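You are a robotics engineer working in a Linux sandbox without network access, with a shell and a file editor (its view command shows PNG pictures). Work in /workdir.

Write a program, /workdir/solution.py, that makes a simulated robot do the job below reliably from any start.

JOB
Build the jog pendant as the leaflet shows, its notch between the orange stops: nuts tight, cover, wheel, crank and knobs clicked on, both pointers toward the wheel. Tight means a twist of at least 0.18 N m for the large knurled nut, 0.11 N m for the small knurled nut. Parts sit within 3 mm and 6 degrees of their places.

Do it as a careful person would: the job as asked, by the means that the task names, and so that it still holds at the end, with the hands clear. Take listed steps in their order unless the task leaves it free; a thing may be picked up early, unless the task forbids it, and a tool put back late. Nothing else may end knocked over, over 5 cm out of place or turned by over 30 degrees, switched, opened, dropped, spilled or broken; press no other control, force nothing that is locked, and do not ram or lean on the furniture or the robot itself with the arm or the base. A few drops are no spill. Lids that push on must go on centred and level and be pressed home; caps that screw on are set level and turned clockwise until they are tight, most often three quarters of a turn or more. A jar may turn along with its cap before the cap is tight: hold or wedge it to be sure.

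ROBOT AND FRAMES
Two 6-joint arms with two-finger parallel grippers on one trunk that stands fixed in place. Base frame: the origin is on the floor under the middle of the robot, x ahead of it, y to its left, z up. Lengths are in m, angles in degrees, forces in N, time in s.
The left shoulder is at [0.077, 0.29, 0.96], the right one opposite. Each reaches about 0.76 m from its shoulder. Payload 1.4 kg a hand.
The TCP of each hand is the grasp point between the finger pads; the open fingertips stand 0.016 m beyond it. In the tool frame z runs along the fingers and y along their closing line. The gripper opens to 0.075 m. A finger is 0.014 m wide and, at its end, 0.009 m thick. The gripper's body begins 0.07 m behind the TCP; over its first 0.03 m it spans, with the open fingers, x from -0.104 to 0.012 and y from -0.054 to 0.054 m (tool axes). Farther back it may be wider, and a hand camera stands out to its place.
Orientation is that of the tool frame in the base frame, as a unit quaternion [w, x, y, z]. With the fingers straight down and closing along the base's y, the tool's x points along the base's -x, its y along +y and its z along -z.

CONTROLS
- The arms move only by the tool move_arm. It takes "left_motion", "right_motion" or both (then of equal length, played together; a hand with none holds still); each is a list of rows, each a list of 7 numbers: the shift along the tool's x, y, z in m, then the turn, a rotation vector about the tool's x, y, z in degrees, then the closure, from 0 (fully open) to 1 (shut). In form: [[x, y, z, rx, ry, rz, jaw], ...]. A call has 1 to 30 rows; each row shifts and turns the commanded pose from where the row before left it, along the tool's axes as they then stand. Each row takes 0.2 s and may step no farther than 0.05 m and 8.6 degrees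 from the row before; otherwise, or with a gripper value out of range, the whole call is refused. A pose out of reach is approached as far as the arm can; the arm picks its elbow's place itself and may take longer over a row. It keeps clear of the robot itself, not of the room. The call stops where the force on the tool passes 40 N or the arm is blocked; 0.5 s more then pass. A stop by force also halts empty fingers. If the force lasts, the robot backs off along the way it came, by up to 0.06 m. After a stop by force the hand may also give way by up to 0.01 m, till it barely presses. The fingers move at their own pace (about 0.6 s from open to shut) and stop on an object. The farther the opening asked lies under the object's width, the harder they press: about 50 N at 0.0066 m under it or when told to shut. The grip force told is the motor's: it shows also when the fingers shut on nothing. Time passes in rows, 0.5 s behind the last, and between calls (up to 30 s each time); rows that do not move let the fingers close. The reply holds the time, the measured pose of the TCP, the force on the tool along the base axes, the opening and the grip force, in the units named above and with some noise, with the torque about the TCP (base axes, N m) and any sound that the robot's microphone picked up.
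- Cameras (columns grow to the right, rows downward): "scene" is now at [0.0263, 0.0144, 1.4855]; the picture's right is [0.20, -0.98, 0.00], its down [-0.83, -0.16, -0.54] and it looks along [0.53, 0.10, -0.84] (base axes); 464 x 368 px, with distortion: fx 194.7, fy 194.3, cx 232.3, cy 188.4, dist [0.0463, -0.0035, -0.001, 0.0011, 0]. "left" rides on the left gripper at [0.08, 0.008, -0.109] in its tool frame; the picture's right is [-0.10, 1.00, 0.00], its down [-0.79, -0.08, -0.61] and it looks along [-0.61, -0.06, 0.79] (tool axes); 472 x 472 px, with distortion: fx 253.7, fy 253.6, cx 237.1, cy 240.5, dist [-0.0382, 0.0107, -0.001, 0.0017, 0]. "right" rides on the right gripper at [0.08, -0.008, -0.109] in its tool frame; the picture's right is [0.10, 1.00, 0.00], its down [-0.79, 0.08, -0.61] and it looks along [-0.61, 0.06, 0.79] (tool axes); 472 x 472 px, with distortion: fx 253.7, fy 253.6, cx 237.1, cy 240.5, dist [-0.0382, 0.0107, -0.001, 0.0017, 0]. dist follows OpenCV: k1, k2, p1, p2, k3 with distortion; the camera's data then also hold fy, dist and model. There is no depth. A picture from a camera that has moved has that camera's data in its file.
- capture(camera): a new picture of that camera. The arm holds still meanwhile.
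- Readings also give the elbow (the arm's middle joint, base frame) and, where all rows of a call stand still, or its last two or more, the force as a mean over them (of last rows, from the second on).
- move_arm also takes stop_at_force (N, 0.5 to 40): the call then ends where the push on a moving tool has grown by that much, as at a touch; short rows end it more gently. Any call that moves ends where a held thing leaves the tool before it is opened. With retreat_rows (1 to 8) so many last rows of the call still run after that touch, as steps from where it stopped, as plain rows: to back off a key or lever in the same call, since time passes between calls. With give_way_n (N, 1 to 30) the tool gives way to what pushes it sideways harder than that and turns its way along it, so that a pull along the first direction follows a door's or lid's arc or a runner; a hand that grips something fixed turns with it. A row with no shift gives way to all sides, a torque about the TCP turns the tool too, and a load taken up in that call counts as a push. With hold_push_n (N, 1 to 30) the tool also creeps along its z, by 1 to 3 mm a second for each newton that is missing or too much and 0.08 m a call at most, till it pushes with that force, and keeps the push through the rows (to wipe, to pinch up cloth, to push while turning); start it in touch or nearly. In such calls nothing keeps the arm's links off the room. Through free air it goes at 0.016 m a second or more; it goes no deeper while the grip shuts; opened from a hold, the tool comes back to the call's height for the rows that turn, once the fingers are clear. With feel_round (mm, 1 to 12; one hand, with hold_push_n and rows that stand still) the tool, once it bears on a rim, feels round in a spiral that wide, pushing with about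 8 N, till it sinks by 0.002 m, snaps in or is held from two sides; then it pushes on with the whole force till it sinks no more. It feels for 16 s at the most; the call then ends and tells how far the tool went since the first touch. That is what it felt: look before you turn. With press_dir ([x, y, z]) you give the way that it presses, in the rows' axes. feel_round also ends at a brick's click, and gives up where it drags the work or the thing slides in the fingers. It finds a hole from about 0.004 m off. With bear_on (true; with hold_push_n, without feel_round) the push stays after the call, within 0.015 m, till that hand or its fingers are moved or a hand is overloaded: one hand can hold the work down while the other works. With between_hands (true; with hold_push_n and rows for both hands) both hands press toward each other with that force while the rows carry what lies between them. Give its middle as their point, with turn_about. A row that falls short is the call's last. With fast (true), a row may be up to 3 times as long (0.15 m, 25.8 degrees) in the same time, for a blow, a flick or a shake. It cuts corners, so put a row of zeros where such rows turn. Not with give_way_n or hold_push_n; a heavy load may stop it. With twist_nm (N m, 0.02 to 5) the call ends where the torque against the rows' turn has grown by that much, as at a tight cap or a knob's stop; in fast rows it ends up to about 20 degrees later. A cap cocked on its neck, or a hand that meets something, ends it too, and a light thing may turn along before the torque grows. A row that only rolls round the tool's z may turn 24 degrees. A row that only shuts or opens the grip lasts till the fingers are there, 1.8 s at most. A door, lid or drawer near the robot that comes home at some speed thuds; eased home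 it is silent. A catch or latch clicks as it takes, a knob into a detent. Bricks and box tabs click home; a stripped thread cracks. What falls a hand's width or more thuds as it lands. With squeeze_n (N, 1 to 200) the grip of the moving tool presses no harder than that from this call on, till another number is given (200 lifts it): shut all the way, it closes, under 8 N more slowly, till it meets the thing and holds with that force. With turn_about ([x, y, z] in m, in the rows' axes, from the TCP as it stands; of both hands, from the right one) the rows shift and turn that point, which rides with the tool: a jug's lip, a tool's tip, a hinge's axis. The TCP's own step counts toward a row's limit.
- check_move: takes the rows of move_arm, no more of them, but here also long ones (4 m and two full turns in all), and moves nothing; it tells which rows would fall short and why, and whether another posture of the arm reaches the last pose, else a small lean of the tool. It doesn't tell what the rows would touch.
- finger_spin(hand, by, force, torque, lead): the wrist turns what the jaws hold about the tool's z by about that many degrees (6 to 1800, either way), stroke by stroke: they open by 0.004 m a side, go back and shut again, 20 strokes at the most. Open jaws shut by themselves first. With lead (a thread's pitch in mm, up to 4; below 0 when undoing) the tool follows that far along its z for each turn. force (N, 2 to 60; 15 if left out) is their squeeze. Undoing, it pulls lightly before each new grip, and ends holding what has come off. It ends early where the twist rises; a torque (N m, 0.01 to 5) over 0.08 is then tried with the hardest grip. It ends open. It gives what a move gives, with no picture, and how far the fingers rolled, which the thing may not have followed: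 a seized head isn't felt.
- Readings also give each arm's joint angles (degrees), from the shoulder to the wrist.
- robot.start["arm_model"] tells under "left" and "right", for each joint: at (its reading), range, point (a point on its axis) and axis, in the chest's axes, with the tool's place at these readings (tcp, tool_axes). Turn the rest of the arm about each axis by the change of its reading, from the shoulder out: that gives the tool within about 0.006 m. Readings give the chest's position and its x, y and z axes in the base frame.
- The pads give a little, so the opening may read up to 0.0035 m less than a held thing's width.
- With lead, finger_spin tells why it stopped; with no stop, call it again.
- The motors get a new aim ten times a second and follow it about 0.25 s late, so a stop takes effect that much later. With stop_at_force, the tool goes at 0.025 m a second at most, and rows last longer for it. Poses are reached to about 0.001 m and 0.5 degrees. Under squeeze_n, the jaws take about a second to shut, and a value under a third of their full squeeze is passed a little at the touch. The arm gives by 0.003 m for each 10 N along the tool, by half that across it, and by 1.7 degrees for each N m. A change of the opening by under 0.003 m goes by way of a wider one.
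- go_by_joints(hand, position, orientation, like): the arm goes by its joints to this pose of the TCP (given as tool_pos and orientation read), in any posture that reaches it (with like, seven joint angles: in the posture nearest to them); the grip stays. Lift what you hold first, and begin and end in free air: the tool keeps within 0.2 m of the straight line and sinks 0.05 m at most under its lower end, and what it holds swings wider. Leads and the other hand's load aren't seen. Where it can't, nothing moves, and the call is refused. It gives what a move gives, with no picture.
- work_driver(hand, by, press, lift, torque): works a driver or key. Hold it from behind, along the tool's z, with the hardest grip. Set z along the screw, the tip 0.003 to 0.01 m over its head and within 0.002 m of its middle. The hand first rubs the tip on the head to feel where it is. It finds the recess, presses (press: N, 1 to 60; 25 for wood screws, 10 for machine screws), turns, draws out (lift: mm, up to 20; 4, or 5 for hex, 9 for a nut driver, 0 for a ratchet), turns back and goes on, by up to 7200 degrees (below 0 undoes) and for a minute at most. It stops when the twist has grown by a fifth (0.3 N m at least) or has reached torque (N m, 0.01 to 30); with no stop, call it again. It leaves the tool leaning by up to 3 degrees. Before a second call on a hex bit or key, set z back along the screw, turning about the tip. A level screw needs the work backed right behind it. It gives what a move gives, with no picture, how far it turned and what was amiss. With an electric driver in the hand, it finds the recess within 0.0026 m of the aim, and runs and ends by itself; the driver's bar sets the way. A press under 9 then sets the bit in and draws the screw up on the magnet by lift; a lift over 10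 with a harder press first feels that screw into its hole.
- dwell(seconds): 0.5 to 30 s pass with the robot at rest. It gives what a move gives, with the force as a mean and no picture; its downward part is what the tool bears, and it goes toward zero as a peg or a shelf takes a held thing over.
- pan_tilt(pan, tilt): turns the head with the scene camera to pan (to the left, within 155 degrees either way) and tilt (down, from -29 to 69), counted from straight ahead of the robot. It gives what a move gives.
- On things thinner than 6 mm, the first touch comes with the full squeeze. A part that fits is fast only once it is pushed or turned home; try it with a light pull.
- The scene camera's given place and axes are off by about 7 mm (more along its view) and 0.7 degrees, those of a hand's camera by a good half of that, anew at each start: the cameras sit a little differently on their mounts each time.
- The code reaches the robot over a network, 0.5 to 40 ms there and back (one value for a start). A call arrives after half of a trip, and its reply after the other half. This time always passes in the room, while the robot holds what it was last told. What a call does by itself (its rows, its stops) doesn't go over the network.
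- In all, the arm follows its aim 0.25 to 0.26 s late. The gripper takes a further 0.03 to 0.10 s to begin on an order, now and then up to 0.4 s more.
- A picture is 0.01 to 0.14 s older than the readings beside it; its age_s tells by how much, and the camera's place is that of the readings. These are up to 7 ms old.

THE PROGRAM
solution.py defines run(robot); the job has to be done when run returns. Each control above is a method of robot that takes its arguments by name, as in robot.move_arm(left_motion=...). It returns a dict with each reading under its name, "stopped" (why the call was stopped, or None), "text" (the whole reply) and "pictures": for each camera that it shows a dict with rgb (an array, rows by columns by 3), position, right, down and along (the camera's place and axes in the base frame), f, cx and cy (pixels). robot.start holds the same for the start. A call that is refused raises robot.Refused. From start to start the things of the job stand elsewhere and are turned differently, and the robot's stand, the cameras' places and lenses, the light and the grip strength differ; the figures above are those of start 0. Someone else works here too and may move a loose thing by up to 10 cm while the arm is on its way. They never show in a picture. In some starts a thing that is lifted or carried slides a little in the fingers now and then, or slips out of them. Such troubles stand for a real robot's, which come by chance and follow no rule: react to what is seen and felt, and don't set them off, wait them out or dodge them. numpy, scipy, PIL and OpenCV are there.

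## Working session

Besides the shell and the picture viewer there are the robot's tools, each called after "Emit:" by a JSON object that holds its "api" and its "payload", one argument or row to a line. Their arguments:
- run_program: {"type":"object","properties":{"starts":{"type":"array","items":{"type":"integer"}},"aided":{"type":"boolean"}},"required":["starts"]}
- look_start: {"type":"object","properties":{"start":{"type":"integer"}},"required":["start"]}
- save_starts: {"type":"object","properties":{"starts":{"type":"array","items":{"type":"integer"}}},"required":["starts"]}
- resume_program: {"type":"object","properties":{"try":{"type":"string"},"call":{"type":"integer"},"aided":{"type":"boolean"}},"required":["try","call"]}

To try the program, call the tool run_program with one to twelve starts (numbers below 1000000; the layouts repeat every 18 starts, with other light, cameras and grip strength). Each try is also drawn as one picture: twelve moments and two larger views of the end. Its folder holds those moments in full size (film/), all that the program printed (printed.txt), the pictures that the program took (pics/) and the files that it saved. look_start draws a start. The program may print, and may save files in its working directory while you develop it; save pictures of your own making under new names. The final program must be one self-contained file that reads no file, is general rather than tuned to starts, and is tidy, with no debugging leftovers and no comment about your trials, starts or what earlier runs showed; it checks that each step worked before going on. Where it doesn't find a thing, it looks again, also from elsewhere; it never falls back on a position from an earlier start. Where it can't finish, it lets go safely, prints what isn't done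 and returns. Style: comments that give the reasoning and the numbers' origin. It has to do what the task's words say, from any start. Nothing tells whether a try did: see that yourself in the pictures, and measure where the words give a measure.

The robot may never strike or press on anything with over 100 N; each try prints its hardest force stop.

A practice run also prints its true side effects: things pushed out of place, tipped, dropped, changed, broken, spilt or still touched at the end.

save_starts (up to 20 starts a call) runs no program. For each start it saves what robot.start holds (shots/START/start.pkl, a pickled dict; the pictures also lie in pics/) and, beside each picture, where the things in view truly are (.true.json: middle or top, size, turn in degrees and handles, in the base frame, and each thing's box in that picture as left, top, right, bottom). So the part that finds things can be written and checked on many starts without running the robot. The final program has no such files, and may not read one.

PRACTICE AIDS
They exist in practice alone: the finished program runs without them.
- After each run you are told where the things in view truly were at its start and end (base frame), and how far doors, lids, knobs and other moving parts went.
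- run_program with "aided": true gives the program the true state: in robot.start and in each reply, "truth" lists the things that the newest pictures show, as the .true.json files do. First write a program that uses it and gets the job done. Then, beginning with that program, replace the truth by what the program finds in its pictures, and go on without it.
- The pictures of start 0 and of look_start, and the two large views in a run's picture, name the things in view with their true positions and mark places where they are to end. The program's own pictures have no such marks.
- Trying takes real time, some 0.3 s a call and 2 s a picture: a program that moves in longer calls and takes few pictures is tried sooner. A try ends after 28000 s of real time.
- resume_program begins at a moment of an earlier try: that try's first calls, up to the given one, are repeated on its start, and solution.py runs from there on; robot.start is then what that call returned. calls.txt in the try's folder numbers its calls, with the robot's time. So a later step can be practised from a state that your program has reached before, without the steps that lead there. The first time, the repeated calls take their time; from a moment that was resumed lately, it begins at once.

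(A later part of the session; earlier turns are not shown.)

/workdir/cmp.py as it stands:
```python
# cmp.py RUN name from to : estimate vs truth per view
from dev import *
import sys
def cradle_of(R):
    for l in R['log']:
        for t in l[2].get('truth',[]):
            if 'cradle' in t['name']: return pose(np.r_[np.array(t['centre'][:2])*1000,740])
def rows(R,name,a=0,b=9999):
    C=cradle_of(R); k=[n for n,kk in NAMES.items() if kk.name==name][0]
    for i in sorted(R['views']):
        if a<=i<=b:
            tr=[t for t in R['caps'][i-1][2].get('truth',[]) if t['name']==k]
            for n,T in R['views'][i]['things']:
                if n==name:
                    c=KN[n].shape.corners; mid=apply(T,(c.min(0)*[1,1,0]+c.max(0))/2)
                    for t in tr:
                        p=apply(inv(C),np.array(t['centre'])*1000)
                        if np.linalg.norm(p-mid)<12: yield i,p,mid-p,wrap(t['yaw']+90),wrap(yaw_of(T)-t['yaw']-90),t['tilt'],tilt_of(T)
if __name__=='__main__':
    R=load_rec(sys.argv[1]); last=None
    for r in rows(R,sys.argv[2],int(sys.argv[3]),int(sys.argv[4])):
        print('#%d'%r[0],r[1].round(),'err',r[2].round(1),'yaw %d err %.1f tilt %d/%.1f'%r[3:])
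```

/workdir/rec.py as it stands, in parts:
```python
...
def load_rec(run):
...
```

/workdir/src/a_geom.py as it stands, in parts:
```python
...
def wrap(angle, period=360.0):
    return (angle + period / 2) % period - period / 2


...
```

```bash
cd /workdir; grep -v "look \|refit\|offset\|candidate\|trued" runs/034_start8/log.txt | awk '$1>=640 && $1<=785' | grep -v " hold " | cut -c1-190; grep -h "pulled\|TROUBLE\|wrench" runs/034_start7/log.txt | cut -c1-140
```

```text
 646 1046s inspect scale ring 0.49 [2.6 -0.1 -0.2 -0.1 -1.2 -0.1] tilt 11.26 [60.6 -305.5 8.0] #239
 646 1046s direct 2.80
 646 1046s errand ring right 2.80 yaw 17.50 lean 10.00 open 68.80
 649 1056s   descend 27.87 [-3.6 -0.2 -2.0 0.6 0.0 0.1]
 651 1057s   descend 19.87 [0.7 -0.6 1.2 0.8 -0.5 -0.1]
 653 1059s   descend 19.87 [-0.1 -0.1 -0.3 0.1 0.2 0.1]
 657 1062s down [-0.6 0.2 -0.8 0.7 0.2 0.1] tips 4.78 0.60
 658 1065s grip 53.40 54.80
 664 1072s   >> move_arm right hand out of reach, approached as far as the arm can: row 2 (row 2: joint 4 at its end (1 is at the shoulder); short by 0.004 m and 2.0 degrees)
 665 1073s TROUBLE the right arm was stopped: out of reach
 683 1105s inspect scale ring 0.60 [1.5 -0.7 -0.4 0.1 0.2 0.0] tilt 0.26 [5.9 -138.7 2.1] #250
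 683 1105s direct 0.85
 683 1105s errand ring left 0.85 yaw -45.08 lean 10.00 open 68.80
 688 1120s   descend 16.47 [-0.3 -0.9 -1.6 -0.5 -0.6 -0.1]
 690 1121s   descend 8.47 [0.3 -0.2 2.7 -0.1 0.0 0.2]
 693 1124s down [0.6 0.2 0.7 -0.3 -0.0 0.2] tips -2.14 3.30
 694 1126s grip 53.50 54.80
 703 1140s   descend 35 [-1.4 -1.3 4.7 1.6 -0.4 0.3]
 705 1141s   descend 30 [-1.1 -1.7 -0.5 -0.2 -0.1 -0.3]
 707 1143s   descend 26 [-0.3 0.3 -0.8 -0.2 -0.2 -0.2]
 714 1152s landed ring 1 [-0.0 0.9 0.1 -0.3 -0.0 -0.4] 4.60 aim [-0.0 0.0] home 0.96 stand 0.13
 721 1163s seated scale ring 0.66 [-0.0 -0.8 0.9 -0.5 -0.8 -0.0] [46.4 -1.3 46.2] [True, True] #264
 721 1163s CHECKPOINT ring on
 721 1163s DONE ring 1 0 cover [0 0 39] 0 0
 728 1179s inspect small nut 0.64 [-0.6 -0.2 -1.3 0.2 -0.0 0.0] tilt 0.30 [-16.9 -311.4 2.6] #266
 728 1179s direct 0.27
 728 1179s errand near nut right 0.27 yaw 15.00 lean 0.00 open 36.30
 732 1186s   descend 18.19 [-0.3 -1.9 -1.0 0.0 0.6 -0.3]
 734 1188s   descend 10.19 [1.1 -0.3 2.1 -0.4 0.1 0.2]
 736 1190s   descend 10.19 [0.4 -0.3 2.7 -0.2 0.0 0.2]
 740 1194s down [-0.1 1.6 2.1 -0.6 0.3 0.2] tips -2.22 3.50
 741 1196s grip 21.70 22.30
 747 1205s   descend 26.80 [-2.8 1.7 -3.7 -0.2 0.6 1.2]
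 749 1207s   descend 21.80 [-1.4 -0.1 -1.1 -0.2 0.0 -0.0]
 751 1209s   descend 17.80 [-0.9 -0.2 1.2 0.4 -0.2 -0.1]
 753 1211s   descend 17.80 [0.1 -0.5 0.8 0.4 -0.2 -0.3]
 758 1218s landed near nut 1 [1.6 0.1 -5.2 0.9 0.4 -0.3] 6.40 aim [0.0 -0.0] home 0.00 stand 5.03
 763 1225s landed near nut 2 [1.9 -1.2 -5.2 -0.0 0.3 -0.4] 5.60 aim [0.2 -0.1] home 0.00 stand 5.04
 768 1233s landed near nut 3 [0.3 -0.5 -0.6 0.2 0.4 -0.4] 4.50 aim [0.1 -0.0] home 0.97 stand 0.44
 775 1245s seated small nut 0.44 [-0.1 0.0 1.8 5.6 -2.4 0.0] [-43.7 -0.3 50.3] [True, True] #282
 781 1253s seated small nut 0.62 [0.0 1.3 2.0 12.1 -2.8 -0.0] [-43.9 1.0 50.5] [True, True] #284
 781 1253s TROUBLE the near nut does not sit in its place
 423  664s TROUBLE the left arm was stopped: stopped in row 7 (left hand): the held thing left the tool; the commanded pose is now the measu
 595  927s wrench 0.00 (array([-43.55,  -0.25,  45.5 ]), 0, 15)
 712 1146s TROUBLE the fingers have slipped off the small nut
 724 1172s wrench 0.00 (array([-43.55,  -0.25,  45.5 ]), 0, 15)
 750 1208s pulled 19 0.19 d nut [-44 1 49] -70 0
 770 1238s pulled 16 0.29 d nut [-44 1 50] -70 0
 770 1238s TROUBLE a part has sprung off
 784 1263s wrench 1.00 (array([-43.55,  -0.25,  45.5 ]), 0, 15)
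 812 1306s pulled 14 0.35 d nut [-44 2 49] -70 0
 871 1395s wrench 0.00 (array([-9.47,  0.4 , 45.5 ]), 0, 15)
 989 1614s pulled -3 0.30 d nut [-10 1 49] 40 0 d nut [-44 2 49] -70 0
1001 1634s pulled 17 0.38 d nut [-10 0 50] 39 0 d nut [-44 2 50] -70 0
1001 1634s TROUBLE a part has sprung off
1015 1662s wrench 0.28 (array([-9.47,  0.4 , 45.5 ]), 0, 15)
1032 1688s TROUBLE the far nut is not down
1034 1691s wrench 0.25 (array([-9.47,  0.4 , 45.5 ]), 0, 15)
1078 1764s TROUBLE the fingers have slipped off the small nut
1080 1766s wrench 1.00 (array([-9.47,  0.4 , 45.5 ]), 0, 15)
1095 1795s TROUBLE the fingers have slipped off the small nut
1097 1797s wrench 1.00 (array([-9.47,  0.4 , 45.5 ]), 0, 15)
1129 1850s pulled 17 0.35 d nut [-10 0 49] 39 0 d nut [-44 2 49] -70 0
1139 1865s pulled 17 0.34 d nut [-10 0 49] 39 0 d nut [-44 2 49] -70 0
1149 1881s pulled 17 0.39 d nut [-10 0 49] 39 0 d nut [-44 2 49] -70 0
1161 1897s pulled 17 0.32 d nut [-10 0 49] 38 0 d nut [-44 2 49] -71 0
1161 1897s TROUBLE a part has sprung off
1175 1925s wrench 2.00 (array([-9.47,  0.4 , 45.5 ]), 0, 15)
1189 1951s TROUBLE the far nut is not down
1191 1955s wrench 2.00 (array([-9.49,  0.48, 45.5 ]), 0, 15)
1209 1984s TROUBLE the fingers have slipped off the small nut
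1211 1987s wrench 2.19 (array([-9.49,  0.48, 45.5 ]), 0, 15)
1237 2031s pulled 19 0.36 d nut [-10 0 49] 38 0 d nut [-44 2 49] -71 0
1252 2052s pulled 17 0.29 d nut [-10 1 49] 38 0 d nut [-44 2 49] -71 0
1252 2052s TROUBLE a part has sprung off
1263 2074s wrench 2.40 (array([-9.49,  0.48, 45.5 ]), -8, 22)
1299 2128s pulled -2 0.26 d nut [-10 0 49] 40 0 d nut [-44 2 49] -70 0
1318 2156s pulled -4 0.30 d nut [-10 0 49] 39 0 d nut [-44 2 49] -70 0
1412 2316s wrench 0.00 (array([46.12, -1.91, 51.3 ]), 0, 15)
1530 2534s pulled -2 0.35 d nut [46 -2 55] -18 0 d nut [-10 1 49] 38 0 d nut [-44 2 49] -70 0
1557 2576s pulled -2 0.43 d nut [46 -2 55] -20 0 d nut [-10 1 49] 38 0 d nut [-44 2 49] -70 0
1569 2592s pulled 25 0.51 d nut [46 -2 55] -21 0 d nut [-10 0 49] 38 0 d nut [-44 2 49] -71 0
1586 2615s pulled -2 0.47 d nut [46 -2 55] -23 0 d nut [-10 0 49] 39 0 d nut [-44 2 49] -70 0
```

```bash
cd /workdir; cat > q42.py <<'E'
# calls with the truth of the assembly
from cmp import *
def dump(run,a,b,only=None):
    R=load_rec(run); C=cradle_of(R); print('==',run)
    for i in range(a,b):
        n,k,r=R['log'][i]
        if n!='move_arm': continue
        s='left' if 'left_motion' in k else 'right'; m=np.array(k[s+'_motion'])
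        tt=['%s%s %d/%d'%(t['name'].split()[-1][:3],(np.array(t['centre'])*1000-C[:3,3]).round().astype(int),wrap(t['yaw']+90),t['tilt']) for t in r.get('truth',[]) if ('shell' in t['name'] or 'cover' in t['name'] or (only and only in t['name'] and t['centre'][2]>.77))]
        print(i,s[0],len(m),(m[:,:3].sum(0)*1000).round().astype(int),m[:,3:6].sum(0).round().astype(int),*[y for x,y in k.items() if 'motion' not in x],'F',r[s+'_contact_force'],'T',r[s+'_wrist_torque'],round(r[s+'_opening']*1000,1),*tt,r.get('heard') or '',(r['stopped'] or '')[:20])
if __name__=='__main__': dump(sys.argv[1],int(sys.argv[2]),int(sys.argv[3]),sys.argv[4] if len(sys.argv)>4 else None)
E
python3 q42.py 034_start1 838 854 | cut -c1-200; python3 q42.py 034_start11 854 863 | cut -c1-200; python3 q42.py 034_start11 1086 1098 | cut -c1-200
```

```text
== 034_start1
838 l 2 [1 0 0] [0 0 0] F [-2.5, 2.4, -0.1] T [-0.02, 0.03, -0.05] 36.4 she[ 0  0 23] 0/0 cov[ 0  0 39] -1/0  
840 l 1 [0 0 0] [0 0 0] 30 F [-3.2, 2.5, 0.2] T [0.0, -0.02, -0.04] 22.4 she[ 0  0 23] 0/0 cov[ 0  0 39] -1/0  
841 l 8 [ 5  0 19] [0 0 0] F [-0.9, -0.4, 10.3] T [0.18, 0.1, 0.06] 22.4 she[ 0  0 23] 0/0 cov[ 0  0 39] 0/0  
842 l 3 [0 0 0] [1 0 3] F [-0.9, -1.9, 9.8] T [0.17, 0.06, 0.07] 22.3 she[ 0 -1 23] 0/0 cov[ 0 -1 39] 0/0  
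843 l 3 [0 0 0] [1 0 3] F [-1.0, -0.5, 9.6] T [0.13, 0.04, 0.1] 21.8 she[ 0 -1 23] 0/0 cov[ 0 -1 39] 0/0  
844 l 3 [0 0 0] [1 0 3] F [-1.2, 1.5, 8.0] T [0.07, 0.07, 0.07] 21.7 she[ 0 -1 23] 0/0 cov[ 0 -1 39] 0/0  
845 l 3 [0 0 0] [1 0 3] F [0.0, -0.9, 8.1] T [0.08, 0.02, 0.07] 21.8 she[ 0 -1 23] 0/0 cov[ 0 -1 39] 0/0  
846 l 3 [0 0 0] [1 0 3] F [-4.5, 2.5, 8.3] T [-0.01, 0.05, 0.17] 21.7 she[ 0 -1 23] 0/0 cov[ 0 -1 39] 0/0  
847 l 3 [0 0 0] [1 0 3] F [-2.5, 1.6, 7.9] T [0.1, 0.06, 0.27] 21.7 she[ 0 -1 23] 0/0 cov[ 0 -1 39] 0/0  
848 l 3 [0 0 0] [1 0 2] F [-1.4, 1.2, 8.0] T [0.08, 0.0, 0.16] 21.8 she[ 0 -1 23] 0/0 cov[ 0 -1 39] 0/0  
849 l 3 [0 0 0] [1 0 3] F [0.2, -0.3, 9.0] T [0.05, 0.05, 0.28] 21.8 she[ 0 -1 23] 0/0 cov[ 0 -1 39] -1/0  
850 l 3 [0 0 0] [1 0 2] F [-1.3, 1.2, 8.1] T [0.07, 0.08, 0.28] 21.8 she[ 0  0 23] 0/0 cov[ 0  0 39] -1/0  
851 l 3 [0 0 0] [1 0 2] F [0.9, 0.0, 7.7] T [0.06, 0.08, 0.3] 22.0 she[ 0  0 23] 0/0 cov[ 1 -2 38] -2/0 pop 
852 l 15 [ -6   0 -19] [-1  0 -3] F [-2.4, 1.6, -0.3] T [-0.08, 0.05, -0.01] 22.0 she[ 0 -1 23] 0/0 cov[ 0 -1 40] -2/1  
853 l 1 [0 0 0] [0 0 0] 200 F [1.2, -0.7, 0.3] T [0.0, 0.04, -0.01] 37.0 she[ 0 -1 23] 0/0 cov[ 0 -1 40] -2/0  
== 034_start11
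854 l 2 [-1  0  0] [0 0 0] F [-1.4, 1.0, 0.1] T [-0.03, 0.01, 0.05] 36.9 she[ 0  0 23] 0/0 cov[ 0  0 39] -1/0  
856 l 3 [ 1 -1 -1] [0 0 0] F [-0.8, 0.4, -1.0] T [-0.06, 0.05, -0.05] 36.9 she[ 0  0 23] 0/0 cov[ 0  0 39] -1/0  
857 l 1 [0 0 0] [0 0 0] 30 F [-0.8, 1.0, 0.2] T [-0.01, -0.03, -0.01] 21.7 she[ 0  0 23] 0/0 cov[ 0  0 39] -1/0  
858 l 8 [ 5  1 19] [0 0 0] F [-3.7, 1.2, 14.8] T [0.1, 0.01, 0.06] 21.7 she[ 0  0 23] 0/0 cov[ 0  0 39] -1/0  
859 l 3 [0 0 0] [1 0 3] F [-5.3, 0.7, 15.4] T [0.12, 0.04, 0.16] 21.7 she[ 0  0 23] 0/0 cov[ 0  0 39] -1/0  
860 l 3 [0 0 0] [1 0 3] F [-3.3, -1.2, 13.5] T [0.22, 0.2, 0.26] 21.7 she[ 0  0 23] 0/0 cov[ 1 -1 38] -2/0 pop 
861 l 15 [ -5  -1 -19] [-1  0 -3] F [0.6, -1.4, -0.3] T [-0.04, 0.03, -0.05] 21.7 she[ 0  0 23] 0/0 cov[ 0  1 39] -1/0  
862 l 1 [0 0 0] [0 0 0] 200 F [2.0, -0.1, -1.4] T [-0.01, -0.04, 0.01] 36.8 she[ 0  0 23] 0/0 cov[ 0  1 38] -1/0  
== 034_start11
1086 l 2 [ 0 -1 -1] [0 0 0] F [-1.8, 0.7, -0.4] T [-0.02, 0.0, 0.01] 36.8 she[ 0  0 23] 0/0 cov[ 0  0 39] -1/0  
1087 l 1 [0 0 0] [0 0 0] 30 F [0.7, -1.3, 0.6] T [0.07, 0.04, 0.04] 21.9 she[ 0  0 23] 0/0 cov[ 0  0 39] -1/0  
1088 l 8 [ 5  1 19] [0 0 0] F [-0.2, -0.4, 12.7] T [0.12, 0.07, -0.03] 21.9 she[ 0  0 23] 0/0 cov[ 0  0 39] -1/0  
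1089 l 3 [0 0 0] [1 0 3] F [-1.7, -0.6, 12.3] T [0.11, 0.09, -0.04] 21.8 she[ 0  0 23] 0/0 cov[ 0  0 39] -1/0  
1090 l 3 [0 0 0] [1 0 3] F [-0.8, -0.1, 10.1] T [0.06, 0.12, 0.04] 21.8 she[ 0  0 23] 0/0 cov[ 0  0 39] -1/0  
1091 l 3 [0 0 0] [1 0 3] F [-2.3, -0.6, 12.5] T [0.07, 0.11, 0.14] 21.8 she[ 1  0 23] 0/0 cov[ 1  0 39] -1/0  
1092 l 3 [0 0 0] [1 0 3] F [-1.8, -0.3, 12.2] T [0.09, 0.09, 0.2] 21.8 she[ 1  0 23] 0/0 cov[ 1  0 39] -1/0  
1093 l 3 [0 0 0] [1 0 3] F [-0.7, -1.7, 11.6] T [0.16, 0.12, 0.25] 21.8 she[ 1  0 23] 0/0 cov[ 1  0 39] -1/0  
1094 l 3 [0 0 0] [1 0 2] F [-0.9, -1.0, 12.2] T [0.11, 0.07, 0.25] 21.8 she[ 1  0 23] 0/0 cov[ 1  0 39] -1/0  
1095 l 3 [0 0 0] [1 0 2] F [-4.4, 1.3, 12.1] T [0.1, 0.14, 0.32] 21.7 she[ 0  0 23] 0/0 cov[ 1  0 38] -1/0 pop 
1096 l 15 [ -5  -1 -19] [-1  0 -3] F [4.6, -0.4, -0.5] T [-0.06, -0.01, -0.1] 21.7 she[ 0  0 23] 0/0 cov[ 0  0 40] -1/0  
1097 l 1 [0 0 0] [0 0 0] 200 F [1.0, -1.3, -0.5] T [-0.07, -0.01, -0.02] 36.6 she[ 1  0 23] 0/0 cov[ 0  1 40] -1/0  
```

```bash
cd /workdir; ls; wc -l src/*.py; cat build.sh; cat src/z_dev.py
```

```text
__pycache__
_state.py
build.sh
cmp.py
colours.pkl
cradle_fit.pkl
cradles.pkl
dev.py
e1.py
e10.py
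e11.py
e12.py
e13.py
e14.py
e15.py
e2.py
e3.py
e4.py
e5.py
e6.py
e7.py
e8.py
e9.py
ed1.py
ed2.py
ed3.py
ed4.py
ed5.py
ev
landings.pkl
lay.py
layouts.py
leaf.py
lg
lib0.py
m_board.py
m_board2.py
m_cradle.py
m_cradle2.py
m_cradle3.py
m_cradle4.py
m_finger.py
m_right.py
m_shell.py
m_shell2.py
m_small.py
meas.py
mounts.pkl
mounts2.pkl
o1.txt
o2.txt
parts_data.py
pics
q1.py
q10.py
q11.py
q12.py
q13.py
q14.py
q15.py
q16.py
q17.py
q17a.txt
q17b.txt
q18.py
q19.py
q2.py
q20.py
q21.py
q22.py
q23.py
q24.py
q25.py
q26.py
q27.py
q28.py
q29.py
q3.py
q30.py
q31.py
q32.py
q33.py
q34.py
q35.py
q36.py
q37.py
q38.py
q39.py
q4.py
q40.py
q41.py
q42.py
q5.py
q6.py
q7.py
q8.py
q9.py
q9a.txt
q9b.txt
rd.py
rec.py
resume.py
rj.py
runs
sheet.py
shots
show.py
smoke.py
solution.py
src
src_027
src_028
src_029
src_029a
src_030
start0
sub.py
t.py
t_arm.py
t_arm2.py
t_bias.py
t_collect.py
t_dims.py
t_dither.py
t_drop.py
t_exp.py
t_find.py
t_inj.py
t_job.py
t_lag.py
t_mat.py
t_model.py
t_nut.py
t_ortho.py
t_plan.py
t_probe.py
t_roll.py
t_size.py
t_survey.py
t_tb.py
t_tune.py
t_wall.py
v
vis0.py
z.py
zp.py
zz.py
   100 src/a_geom.py
   140 src/b_shape.py
   285 src/c_parts.py
   234 src/d_view.py
   373 src/df_find.py
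   350 src/e_arm.py
   262 src/f_bench.py
   178 src/g_plan.py
   818 src/h_job.py
    72 src/z_dev.py
  2812 total
#!/bin/bash
cd /workdir; (cat src/[a-y]*_*.py src/z_dev.py; cat "$@") > solution.py; python3 -m py_compile solution.py


# ======================= DEV ONLY =======================
import pickle as _pickle, time as _time, traceback as _tb
class _Rec:
    def __init__(s,robot):
        s._r=robot; s.start=robot.start; s.Refused=robot.Refused; s.log=[('start',{},s._strip(robot.start))]; s.n=0; s.npic=0; s.truth={}
    def _strip(s,r):
        r=dict(r)
        if 'pictures' in r: r['pictures']={c:{k:v for k,v in p.items() if k!='rgb'} for c,p in r['pictures'].items()}
        return r
    def __getattr__(s,name):
        def f(**k):
            if s.t>CAP: raise RuntimeError('time cap')
            r=getattr(s._r,name)(**k); s.log.append((name,k,s._strip(r))); s.n+=1
            if name=='capture': s.npic+=1; r['pictures'][k['camera']]['index']=s.npic
            if 'time_s' in r: s.t=r['time_s']
            extra=[l for l in r.get('text','').split('\n') if not l.startswith(('time_s','left_','right_','chest','head','left joints','right joints','stops so far')) and l.strip()]
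            if extra and name!='capture': dbg('  >>',name,*extra,quiet=True)
            return r
        return f
    t=0
REC=None; MARKS=[]; LINES=[]; VIEWS={}
_view_init=View.__init__
def _vi(s,picture,cam,gripper):
    _view_init(s,picture,cam,gripper); s.index=picture.get('index')
View.__init__=_vi
def _fmt(a):
    if isinstance(a,(float,np.floating)): return '%.2f'%a
    if isinstance(a,np.ndarray): return '['+' '.join('%.1f'%x for x in a.ravel())+']'
    return str(a)
def dbg(*a,quiet=False,view=None,show=(),fit=None,**k):
    line=' '.join(_fmt(x) for x in a)+''.join(f' {n}={_fmt(x)}' for n,x in k.items())
    if fit is not None: line+=' q=%.2f n=%d'%(fit.quality,fit.count)
    if view is not None:
        line+=f' #{view.index}'
        VIEWS[view.index]=dict(cam=view.cam,gripper=[T for _,T in view.gripper],things=[(t.kind.name,t.T.copy()) for t in BENCH[0].things] if BENCH else [])
    if REC is not None: line='%4d %4.0fs '%(REC.n+N0,REC.t)+line
    LINES.append(line)
    if not quiet and LOUD: print(line)
CAP=3500; BENCH=[]; N0=0; LOUD=False
def _kind(name): return [k for p in LOOSE_KINDS+[CRADLE] for k in [p]+p.falls+list(UPSIDE_DOWN.values()) if k.name==name][0]
def _state(b):
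    ix=lambda t:None if t is None else b.things.index(t)
    return dict(n=REC.n+N0,things=[{**t.__dict__,'kind':t.kind.name} for t in b.things],
        arms=[{**{k:v for k,v in a.__dict__.items() if k!='link'},'held':ix(a.held)} for a in b.arms],
        bench={k:v for k,v in b.__dict__.items() if k not in('link','arms','things','cradle','seated','last_goal','shunned','nuts','last_seen')},seated={k:ix(t) for k,t in getattr(b,'seated',{}).items()},clicks=b.link.snaps-b.link.pops,state={k:v for k,v in b.link.state.items() if k not in('pictures','truth')})
CHECK={}
def checkpoint(b,name):
    CHECK[name]=_pickle.loads(_pickle.dumps(_state(b))); dbg('CHECKPOINT',name)
def restore(cls,robot,st):
    global N0
    N0=st['n']; b=cls.__new__(cls); b.link=Link(robot); b.link.state={**st['state'],**b.link.state}; b.__dict__.update(st['bench']); b.things=[]; b.last_goal=None; b.shunned=[]; b.last_seen={}; b.link.snaps=st.get('clicks',0); b.__dict__.setdefault('nuts',{}); b.__dict__.setdefault('facing',Z); b.__dict__.setdefault('tight',set())
    for d in st['things']:
        t=Thing(_kind(d['kind']),d['T']); t.__dict__.update({**d,'kind':t.kind}); b.things.append(t)
    b.cradle=b.things[0]; b.arms=[]; b.seated={k:b.things[i] for k,i in st['seated'].items()}
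    for d in st['arms']:
        a=Arm.__new__(Arm); a.__dict__.update(d); a.link=b.link; a.held=None if d['held'] is None else b.things[d['held']]; b.arms.append(a)
    BENCH[:]=[b]; return b
def dev_run(robot,main):
    global REC
    REC=_Rec(robot); np.set_printoptions(precision=2,suppress=True,linewidth=200); t0=_time.time(); c0=_time.process_time()
    try: main(REC)
    except Exception: LINES.append(_tb.format_exc()); print(_tb.format_exc().strip().split("\n")[-1][:200])
    _pickle.dump(dict(n0=N0,log=REC.log,marks=MARKS,views=VIEWS,check=CHECK),open('rec.pkl','wb')); open('log.txt','w').write('\n'.join(LINES)+'\n')
    print('real %.0f cpu %.0f'%(_time.time()-t0,_time.process_time()-c0))
def tr(b,*names):
    o=[]; T=b.link.state.get('truth',[]); c=[t for t in T if 'cradle' in t['name']]
    if c: tr.c=np.array(c[0]['centre'])*(1000,1000,0)+(0,0,740)
    for t in T:
        if any(n in t['name'] for n in names) and t['centre'][2]>.765 and hasattr(tr,'c'): o+=[t['name'][-5:],(np.array(t['centre'])*1000-tr.c).round(),wrap(t['yaw']+90),t['tilt']]
    return ' '.join(_fmt(x) for x in o).replace('.00','').replace('.0 ',' ').replace('.0]',']')
```

```bash
cd /workdir; sed -n 1,420p src/h_job.py
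```

```text
# ---------------------------------------------------------------------------
# The job.
# ---------------------------------------------------------------------------

@dataclasses.dataclass
class Seat:
    """Where a part belongs: on which earlier part, at which place of that, and how it gets there.

    ledges: heights above the seat at which the part is caught if it is off by more than their play (in x, y).
    stiffness: the lean of the hand that counts as a slight drawback.
    clicks: whether it has to be pressed home.
    screws: whether it has to be turned tight.
    patience: the cost of going there directly above which the part is rather laid down on the way.
    """

    name: str
    kind: Kind
    parent: str
    at: tuple
    ledges: dict
    stiffness: float = 15
    clicks: bool = False
    screws: bool = False
    patience: float = 4

    @property
    def entry(self):
        return max(self.ledges)


# The ledges are the rims of the seats, the tops of the shafts and the shoulders of the bushings; their play is
# the clearance and what the chamfers add to it.
SEATS = [
    Seat("shell", SHELL, "cradle", (0, 0, 14.3), {8.6: 2}),
    Seat("board", BOARD, "shell", (BOARD_X + 0.3, 0, 7.3), {10.2: (5, 1.8), 6.5: 1.5}),
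    Seat("near switch", SWITCH, "board", (SWITCH_XS[0] - BOARD_X, 0, BOARD_TOP), {4.7: 1.5}),
    Seat("far switch", SWITCH, "board", (SWITCH_XS[1] - BOARD_X, 0, BOARD_TOP), {4.7: 1.5}),
    Seat("encoder", ENCODER, "board", (ENCODER_X - BOARD_X, 0, BOARD_TOP), {4.4: 2.2}),
    Seat("gland", GLAND, "shell", (-84.8, 0, 4.8), {13: (1, 9), 10.3: (9, 0.75)}, 40),
    Seat("cover", COVER, "shell", (0, 0, 18.1), {36: 3.5, 17: 1.5}, 8, clicks=True),
    Seat("ring", RING, "encoder", (0, 0, 22.1), {23: 5.5, 13.5: 1.8}),
    Seat("near nut", SMALL_NUT, "near switch", (0, 0, 25.3), {14.8: 3.3, 5.3: 1.3}, screws=True),
    Seat("far nut", SMALL_NUT, "far switch", (0, 0, 25.3), {14.8: 3.3, 5.3: 1.3}, screws=True),
    Seat("large nut", LARGE_NUT, "encoder", (0, 0, 31.1), {14.8: 5.3, 4.8: 1.4}, screws=True),
    Seat("wheel", WHEEL, "encoder", (0, 0, 37), {9: 1.5}, 10, clicks=True),
    Seat("near knob", KNOB, "near switch", (0, 0, 31.2), {8.8: 1.5}, 8, clicks=True),
    Seat("far knob", KNOB, "far switch", (0, 0, 31.2), {8.8: 1.5}, 8, clicks=True),
    Seat("crank", CRANK, "wheel", (0, -15, 5.7), {8: 1.2}, 25, clicks=True, patience=12),
]
FLOORS = (0, 13, 24, 45)        # what a stray part may lie on: the mat, the cover or cradle, the board, the pendant


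class Doubt:
    """How far a held part may be from where the pictures put it, as weights on a grid of errors.

    A picture tells the part's direction well and its distance badly. The height at which it comes to rest tells
    that, since it can only stand on the ledge to which its true offset leads.
    """

    def __init__(self, sight, along):
        side, across = unit(cross(sight, Z)), np.arange(-2.4, 2.5, 0.4)
        steps = grid(np.arange(-8, 8.1, 0.4), across, across)
        self.errors = steps @ np.array([sight, side, cross(sight, side)])
        self.prior = (1 + np.square(steps / (along, 0.55, 0.55)) / 4).prod(axis=1) ** -2.5      # with long tails
        self.prior /= self.prior.sum()
        self.weights = self.prior

    def aim(self):
        """The sideways offset, as pictured, at which the part is likeliest to go in."""
        level = self.errors * (1, 1, 0)
        best = level[self.weights.argmax()]
        for _ in range(8):      # a landing scatters by 0.6 mm, and the seats have a little more play than that
            near = self.weights * np.exp(-0.5 * np.square((level - best) / 0.9).sum(axis=1))
            best = near @ level / near.sum()
        return -best

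    def landed(self, offset, ledges):
        """Learn from the offset at which the part seems to stand; returns the chance that it is home, and its height."""
        true, passing, caught = offset + self.errors, 1.0, 0.0

        def stands_at(height):
            return np.exp(-0.5 * ((true[:, 2] - height) / 0.9) ** 2)

        for height, play in ledges.items():     # even within the play it may stick on a chamfer
            catching = 0.1 + 0.9 * ndtr(3 * (np.linalg.norm(true[:, :2] / play, axis=1) - 1))
            caught = caught + passing * catching * (0.03 + stands_at(height - 0.3))
            passing = passing * (1 - catching)
        home = (0.02 + passing) * stands_at(0.2) * self.weights
        weights = home + caught * self.weights
        chance, self.weights = home.sum() / weights.sum(), 0.97 * weights / weights.sum() + 0.03 * self.prior
        return chance, self.weights @ true[:, 2]


class Progress:
    """How far a nut has come, by what the wrist has felt.

    It is run down till the twist stops a stroke, and then pulled on by the wrist's reading. About 0.12 N m of
    that is the joints' friction, and now and then much more; so it takes several pulls, each with a fresh grip.
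    """

    SNUG = 0.17
    # The squeeze, the reading at which a pull counts and that at which it ends, and the number of pulls. The pads
    # slip at 0.011 N m for each newton of squeeze, which saves the thread.
    PULLS = {SMALL_NUT: (30, 0.25, 0.34, 2), LARGE_NUT: (50, 0.36, 0.5, 3)}

    def __init__(self, kind):
        self.squeeze, self.firm, self.full, self.needed = self.PULLS[kind]
        self.turned, self.snug, self.pulls = 0.0, False, 0

    def note_pull(self, most):
        self.snug = most > self.firm
        self.pulls = self.pulls + 1 if self.snug else 0

    @property
    def tight(self):
        """Before the nut has had its three turns, that is doubted longer."""
        return self.pulls >= self.needed + 2 * (self.turned < 1050)


def nut_grip(foot, middle, lean, yaw):
    """The grip on a nut that comes down on the point foot; the lower corner of the fingertips stays just above that.

    Leaning by 15 degrees puts the wrist over the nut, so that the arm's large joints hardly move in a stroke,
    and lifts the backs of the fingers over the neighbouring shaft. Leaning more makes the arm reach farther.
    """
    return hand_pose(foot + Z * 5.5, middle + yaw, lean) @ pose(vec((15 - lean) / 7.5, 0, 3 - TIP))


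class Job(Bench):
    def __init__(self, robot):
        super().__init__(robot)
        self.seated = {"cradle": self.cradle}
        self.nuts = {}          # the Progress of each nut
        self.tight = set()
        self.last_seen = {}     # for each kind, where one was lost sight of
        self.facing = Z         # which way the top of the part that was rolled last pointed
        self.mishaps = 0        # in the present step
        self.blind = 0          # pictures in a row that did not show the held part

    def place_of(self, seat):
        parent = self.seated[seat.parent]
        yaw = yaw_of(self.seated.get("shell", parent).T if parent.kind is not BOARD else parent.T)
        return pose(parent.T[:3, 3] + rot(Z * (yaw_of(parent.T) if parent.kind.turn == 360 else 0)) @ seat.at, yaw=yaw)

    # --- Finding a thing

    def refit(self, views, thing, prior, reach=3.0, mean=None, heights=(0,)):
        """Correct the thing's pose from the views, and return the fit."""
        starts = [shifted(thing.T, Z * height) for height in heights]
        fit = locate(views, thing.kind.shape, starts, prior, reach, self.bodies(thing), mean=mean)
        dbg("refit", thing.kind.name, fit.support, fit.T[:3, 3], fit=fit, view=views[0], quiet=True)
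        if fit.plausible:
            thing.T = fit.T
        return fit

    def nearer_arm(self, point):
        return min(self.arms, key=lambda arm: np.linalg.norm(point - arm.shoulder))

    def inspect(self, thing, arm):
        """Look at the thing closely from two sides; tells whether it is still there."""
        views = self.look_at(arm, thing.middle, 205 + thing.kind.radius / 2, (-35, 35))
        if thing.kind.may_lean and thing.kind.height < 9:       # from above, a slight lean of a flat thing hardly shows
            views = self.look_at(arm, thing.middle, 220, [0], slant=30) + views
        if views:
            seen = examine(views[::-1], thing.kind, thing.T, self.bodies(thing), 9, thorough=True)
            dbg("inspect", thing.kind.name, seen.quality, gap(seen.T, thing.T), "tilt", tilt_of(seen.T), seen.middle, view=views[-1])
            if seen.quality > 0.29:
                thing.T, thing.quality = trued(views, seen, self.bodies(thing)), seen.quality
                return True
        self.things.remove(thing)
        return False

    def search(self, kind, near):
        """Look again for a thing: round where it last was, then over the whole mat from changing places."""
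        if near is not None:
            views = []
            for dx, dy in ((0, 0), (70, 60), (70, -60), (-70, 60), (-70, -60)):
                target = near * (1, 1, 0) + (dx, dy, 0)
                views += self.look_at(self.nearer_arm(target), target, 250, [dy / 3])
                if len(views) in (1, 3, 5):
                    self.take_stock(views, near[:2] - 170, near[:2] + 170, (0,) if len(views) < 5 else FLOORS)
                    if kind not in self.missing():
                        return
        for shift, turn in (((0, 0), 25), ((40, 45), -25), ((-30, -40), 0)):
            if self.loose(kind):
                return
            self.survey(shift, turn, (0,) if turn > 0 else FLOORS)

    def fetch(self, kind):
        """A loose thing of the kind, freshly seen."""
        for _ in range(4):
            if not self.loose(kind) or kind in self.last_seen:
                self.search(kind, self.last_seen.pop(kind, None))
            if not self.loose(kind):
                break
            thing = min(self.loose(kind), key=lambda thing: np.linalg.norm(thing.middle))
            if self.inspect(thing, self.nearer_arm(thing.middle + Y * -40)):
                return thing
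            self.search(kind, thing.middle)
            for found in self.loose(kind):
                if np.linalg.norm(found.middle - thing.middle) < 8:
                    return found
        raise Trouble(f"the {kind.name} was not found")

    # --- Taking and leaving

    def descend(self, arm, measure, height, last, about=None):
        """Come down from a height over a goal to the last height, steering by pictures.

        measure() takes a picture and tells the nudge that leads to the goal. Friction leaves the arm a little off
        its command at each stop, so each picture is heeded less than the one before; and while the hand is
        not in line at the last height, it bobs, which frees the joints.
        """
        for k in range(9):
            miss = measure() + np.r_[Z * height, 0, 0, 0]
            aside, askew = np.linalg.norm(miss[:2]), np.linalg.norm(miss[3:])
            dbg("  descend", height, miss)
            if aside > 25 or askew > 25:
                raise Trouble("a part is not where it was thought to be")
            if height <= last and k > 0 and (aside < 0.7 + 0.12 * k and askew < 1 + 0.2 * k or k == 8):
                return miss
            miss *= max(0.4, 1 / (1 + 0.7 * k))
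            lower = max(last, height - 5) if height > last + 8 else last
            if height > last:
                arm.creep(miss + np.r_[Z * (lower - height), 0, 0, 0], about=about)
            else:
                arm.creep(miss + np.r_[Z * 5, 0, 0, 0], -Z * 5, about=about)
            height = lower

    def ease_off(self, arm):
        """Take the load off the hand, which would else spring when it lets go."""
        arm.creep(gap(shifted(arm.tool(), -Z * 2), arm.aimed()))

    def touch_down(self, arm):
        """Lower the hand till it no longer follows and bears down with more than the joints' friction accounts for."""
        for _ in range(6):
            before = arm.tool()[2, 3]
            arm.creep(-Z * 4)
            if before - arm.tool()[2, 3] < 1.6 and arm.push() > 3:
                return

    def pick(self, thing, errand):
        arm, kind = errand.arm, thing.kind

        def measure(touching=False):
            # A picture tells a thing's distance to only 2 mm; the height of the mat, where known, tells it better.
            view, flat = self.look(arm), lies_flat(kind, thing.T)
            floor, doubt = (lowest_tip(arm.tool()), 0.7) if touching else (0, 1.2 if view.anchored else 3)
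            mean = shifted(levelled(kind, thing.T), Z * floor) if flat else None
            prior = spread(4, 4, doubt, 0.6, 0.6, 4) if flat else spread(4, 4, 2, 2, 2, 3)
            if not self.refit([view], thing, prior, 6, mean).plausible and \
                    self.refit([view], thing, spread(8, 8, 8, 2, 2, 4), 16, heights=(-9, 0, 9)).quality < 0.3:
                raise Trouble(f"the {kind.name} is no longer where it was")
            return gap(thing.T @ errand.grasp, arm.tool())

        self.open_to(arm, errand.opening)
        tips = lowest_tip(thing.T @ errand.grasp, errand.opening)
        hover, clear = min(thing.corners[:, 2].max() - tips, 16) + 4, tips - thing.corners[:, 2].min()
        self.travel(arm, shifted(thing.T @ errand.grasp, Z * (hover + 8)))
        miss = self.descend(arm, measure, hover + 8, hover)
        thin = lies_flat(kind, thing.T) and (clear < 1 or kind.grips[0][0][2] < 1)
        if thin:
            arm.creep(-Z * (hover + 1 - miss[2]))
            self.touch_down(arm)
            miss = measure(True)
        else:
            # Friction holds the arm up to 5 mm behind its command, so the height is always come at from above.
            arm.creep(-Z * (hover - 3 - miss[2]))
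            for k in range(5):
                miss = measure()
                if -1.8 - 0.2 * k < miss[2] < 1.4 + 0.2 * k or k == 4 or arm.push() > 12:
                    break
                rise = 12 * (miss[2] > 0)
                arm.creep(miss * (0.4, 0.4, 0, 0, 0, 0) + np.r_[Z * rise, 0, 0, 0], Z * (miss[2] * (1.2 if rise else 0.8) - rise))
        dbg("down", miss, "tips", lowest_tip(arm.tool()), arm.push())
        if np.linalg.norm(miss[:2]) > 4.5 or abs(miss[2]) > (6 if thin else 4):
            raise Trouble(f"the fingers are not round the {kind.name}")

        before = arm.tool()
        arm.jaws(0)
        dbg("grip", arm.opening(), errand.width)
        # The pads give by up to 3.5 mm; a thing that is taken askew may turn till it lies flat against them.
        if not -max(4.5, errand.rough * errand.width / 2) < arm.opening() - errand.width < 1.4 + 4 * errand.rough:
            arm.jaws(errand.opening)
            raise Trouble(f"the fingers did not get the {kind.name} properly")
        hold = inv(arm.tool()) @ thing.T
        arm.held, arm.hold = thing, shifted(hold, -Y * apply(hold, apply(errand.grasp, Z * TIP))[1])
        arm.width = min(errand.width, arm.opening() + 3.5)
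        # As the fingers shut, they may take the thing with them as the arm settles, or squeeze it out sideways.
        self.check_hold(arm, self.look(arm), (gap(arm.tool(), before)[:3], 1.5 * cross(before[:3, 1], Z)), fresh=True)
        arm.creep(Z * (10 + 9 * thin))
        if self.check_hold(arm, self.look(arm), (), fresh=True) < 0.28 and not errand.rough:
            raise Trouble(f"the {kind.name} does not sit in the fingers as it should")

    def check_hold(self, arm, view, slides=(4 * Z,), fresh=False):
        """See how the thing sits in the fingers now, and tell how well the picture shows it there.

        It can only move in the pads' plane, in which the camera lies too. A picture tells a move across its sight
        well and one along it badly, so the move is taken to lie along the slide that is likeliest.
        """
        thing, tool = arm.held, view.cam @ inv(arm.mount)
        if not arm.grips():
            raise Trouble(f"the {thing.kind.name} has slipped out of the fingers")
        closing, large = tool[:3, 1], thing.kind.radius > 40
        across = unit(cross(closing, thing.middle - view.eye))
        way = unit(0.5 * across + sum((slide - closing * (slide @ closing)) * (slide @ across) for slide in slides))
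        prior = spread(3, 0.35, 1.5 if large else 0.15, *((1.5, 2, 3) if fresh else (0.7, 4, 0.7)),
                       axes=np.column_stack([way, closing, cross(way, closing)]))
        bodies = self.bodies(thing)
        starts = [nudged(thing.T, np.r_[way * far, closing * tip])
                  for far in np.arange(-10.5, 11, 1.5) for tip in ((-6, -3, 0, 3, 6) if large else (0,))]
        fit = locate([view], thing.kind.shape, starts, prior, 0.8, bodies, mean=thing.T, search=3)
        # The first sights are against the plain mat. Later ones are against clutter, and must be clearly better.
        stay = fit_edges([view], [(thing.kind.shape, pose())], thing.T, 1e4 * prior, bodies, 3).support
        moved = np.linalg.norm(gap(fit.T, thing.T)[:3])
        dbg("hold", fit.support, stay, gap(inv(tool) @ fit.T, arm.hold), "open", arm.opening(), view=view)
        if fit.support > max(0.36, stay + 0.01 * moved + (-0.02 if fresh or large else 0.05)):
            thing.T, stay = fit.T, fit.support
        thing.T = trued([view], thing, bodies)
        arm.hold = inv(tool) @ thing.T
        return stay

    def release(self, arm, gap=2.5):
        thing = arm.held
        self.ease_off(arm)
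        thing.T = arm.tool() @ arm.hold
        arm.jaws(arm.opening() + 2 * gap + 2)
        arm.held = None
        return thing

    def put_down(self, errand):
        arm = errand.arm
        self.travel(arm, shifted(errand.goal, Z * 12) @ inv(arm.hold))
        self.check_hold(arm, self.look(arm))
        arm.creep(-Z * 14)
        self.touch_down(arm)
        thing = self.release(arm, 4)
        thing.T = levelled(thing.kind, thing.T)
        arm.creep(Z * 15)

    # --- Fitting

    def follow_assembly(self, view):
        """The parts have play in the cradle; see where they are now."""
        parts = [thing for thing in self.things if thing.fixed and thing is not self.cradle]
        if parts and view.anchored:
            fit = fit_edges([view], [thing.body for thing in parts], pose(), spread(0.2, 0.2, 0.01, 0.01, 0.01, 0.1),
                            self.bodies(*parts), 3)
            for thing in parts:
                thing.T = fit.T @ thing.T

    def offset(self, arm, seat, turn):
        """Take a picture, and tell the nudge that would bring the held part to its seat."""
        view = self.look(arm)
        self.blind = self.blind + 1 if self.check_hold(arm, view) < 0.25 else 0
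        if self.blind > 3:
            self.blind = 0
            raise Trouble(f"the {seat.name} no longer shows where the fingers held it")
        self.follow_assembly(view)
        dbg("offset", view.anchored, self.place_of(seat)[:3, 3], quiet=True)
        return gap(self.place_of(seat) @ pose(yaw=turn), arm.held.T)

    def press(self, arm, most, lean=(0, 0), done=lambda: False):
        """Bear down harder step by step, leaning sideways, till it is done or pushes with the most; then ease off."""
        step, count = np.r_[lean, -4], 0
        while count < most / 1.5 and arm.push() < most and not done():
            arm.creep(step * (count < 3, count < 3, 1))
            count += 1
        dbg("pressed", count, arm.push())
        arm.creep(-step * (min(count, 3), min(count, 3), count), pace=5)

    def insert(self, seat, errand):
        """Take the held part to its seat and put it in, lifting it and aiming anew as long as it is caught on a ledge.

        The heights are those commanded. The arm is soft: it bears down with 0.5 N for each mm that it is held up.
        """
        arm, turn = errand.arm, yaw_of(inv(self.place_of(seat)) @ errand.goal)
        ledge, height, snaps, hops, presses, aim = seat.entry, seat.entry + 12, self.link.snaps, 0, 0, np.zeros(6)

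        def measure():
            return self.offset(arm, seat, turn)

        def clicked():
            return self.link.snaps > snaps

        self.travel(arm, shifted(errand.goal, Z * height) @ inv(arm.hold))
        sight = arm.tool()[:3, :3] @ unit(apply(arm.hold, seat.kind.middle) - arm.mount[:3, 3])
        doubt = Doubt(sight, 0.6 if seat.kind.radius > 40 else 1.4)
        for _ in range(20):
            last_aim, aim = aim, np.r_[doubt.aim(), 0, 0, 0]
            if hops % 4 == 0:
                height = ledge + 3 - self.descend(arm, lambda: measure() + aim, height, ledge + 3, arm.hold)[2]
            else:       # half of where it has landed is chance
                mend = 0.5 * (miss + last_aim) + aim - last_aim
                arm.creep(mend * (1, 1, 0, 1, 1, 1) + (0, 0, 2, 0, 0, 0), -Z * 7, about=arm.hold)
                height = ledge + 3
            arm.creep(Z * (ledge - 4 - height), pace=1)
            # It is lowered till it is held up; but over a ledge that is much lower, it is aimed anew first.
            height, floor = ledge - 4, max([-7] + [lower + 3 for lower in seat.ledges if lower < ledge - 15])
            while True:
                step = 8.5 if height - floor > 11.5 else height - floor
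                arm.creep(-Z * step)
                height, miss = height - step, measure()
                held_up = -miss[2] > height + 6.5
                if held_up or height < floor + 0.1:
                    break
            if floor > 0 and not held_up:
                ledge, hops = floor - 3, 0
                continue
            hops += 1
            chance, stand = doubt.landed(-miss[:3], seat.ledges)
            dbg("landed", seat.name, hops, miss, arm.push(), "aim", aim[:2], "home", chance, "stand", stand)
            inside = stand < min(seat.ledges) - 2
            if seat.clicks and inside and not clicked():
                self.press(arm, 16, done=clicked)
                presses += 1
            elif not seat.clicks and seat.parent in ("cradle", "shell", "board") and \
                    (inside or hops % 3 == 0) and (chance < 0.9 or seat.entry < 6):
```

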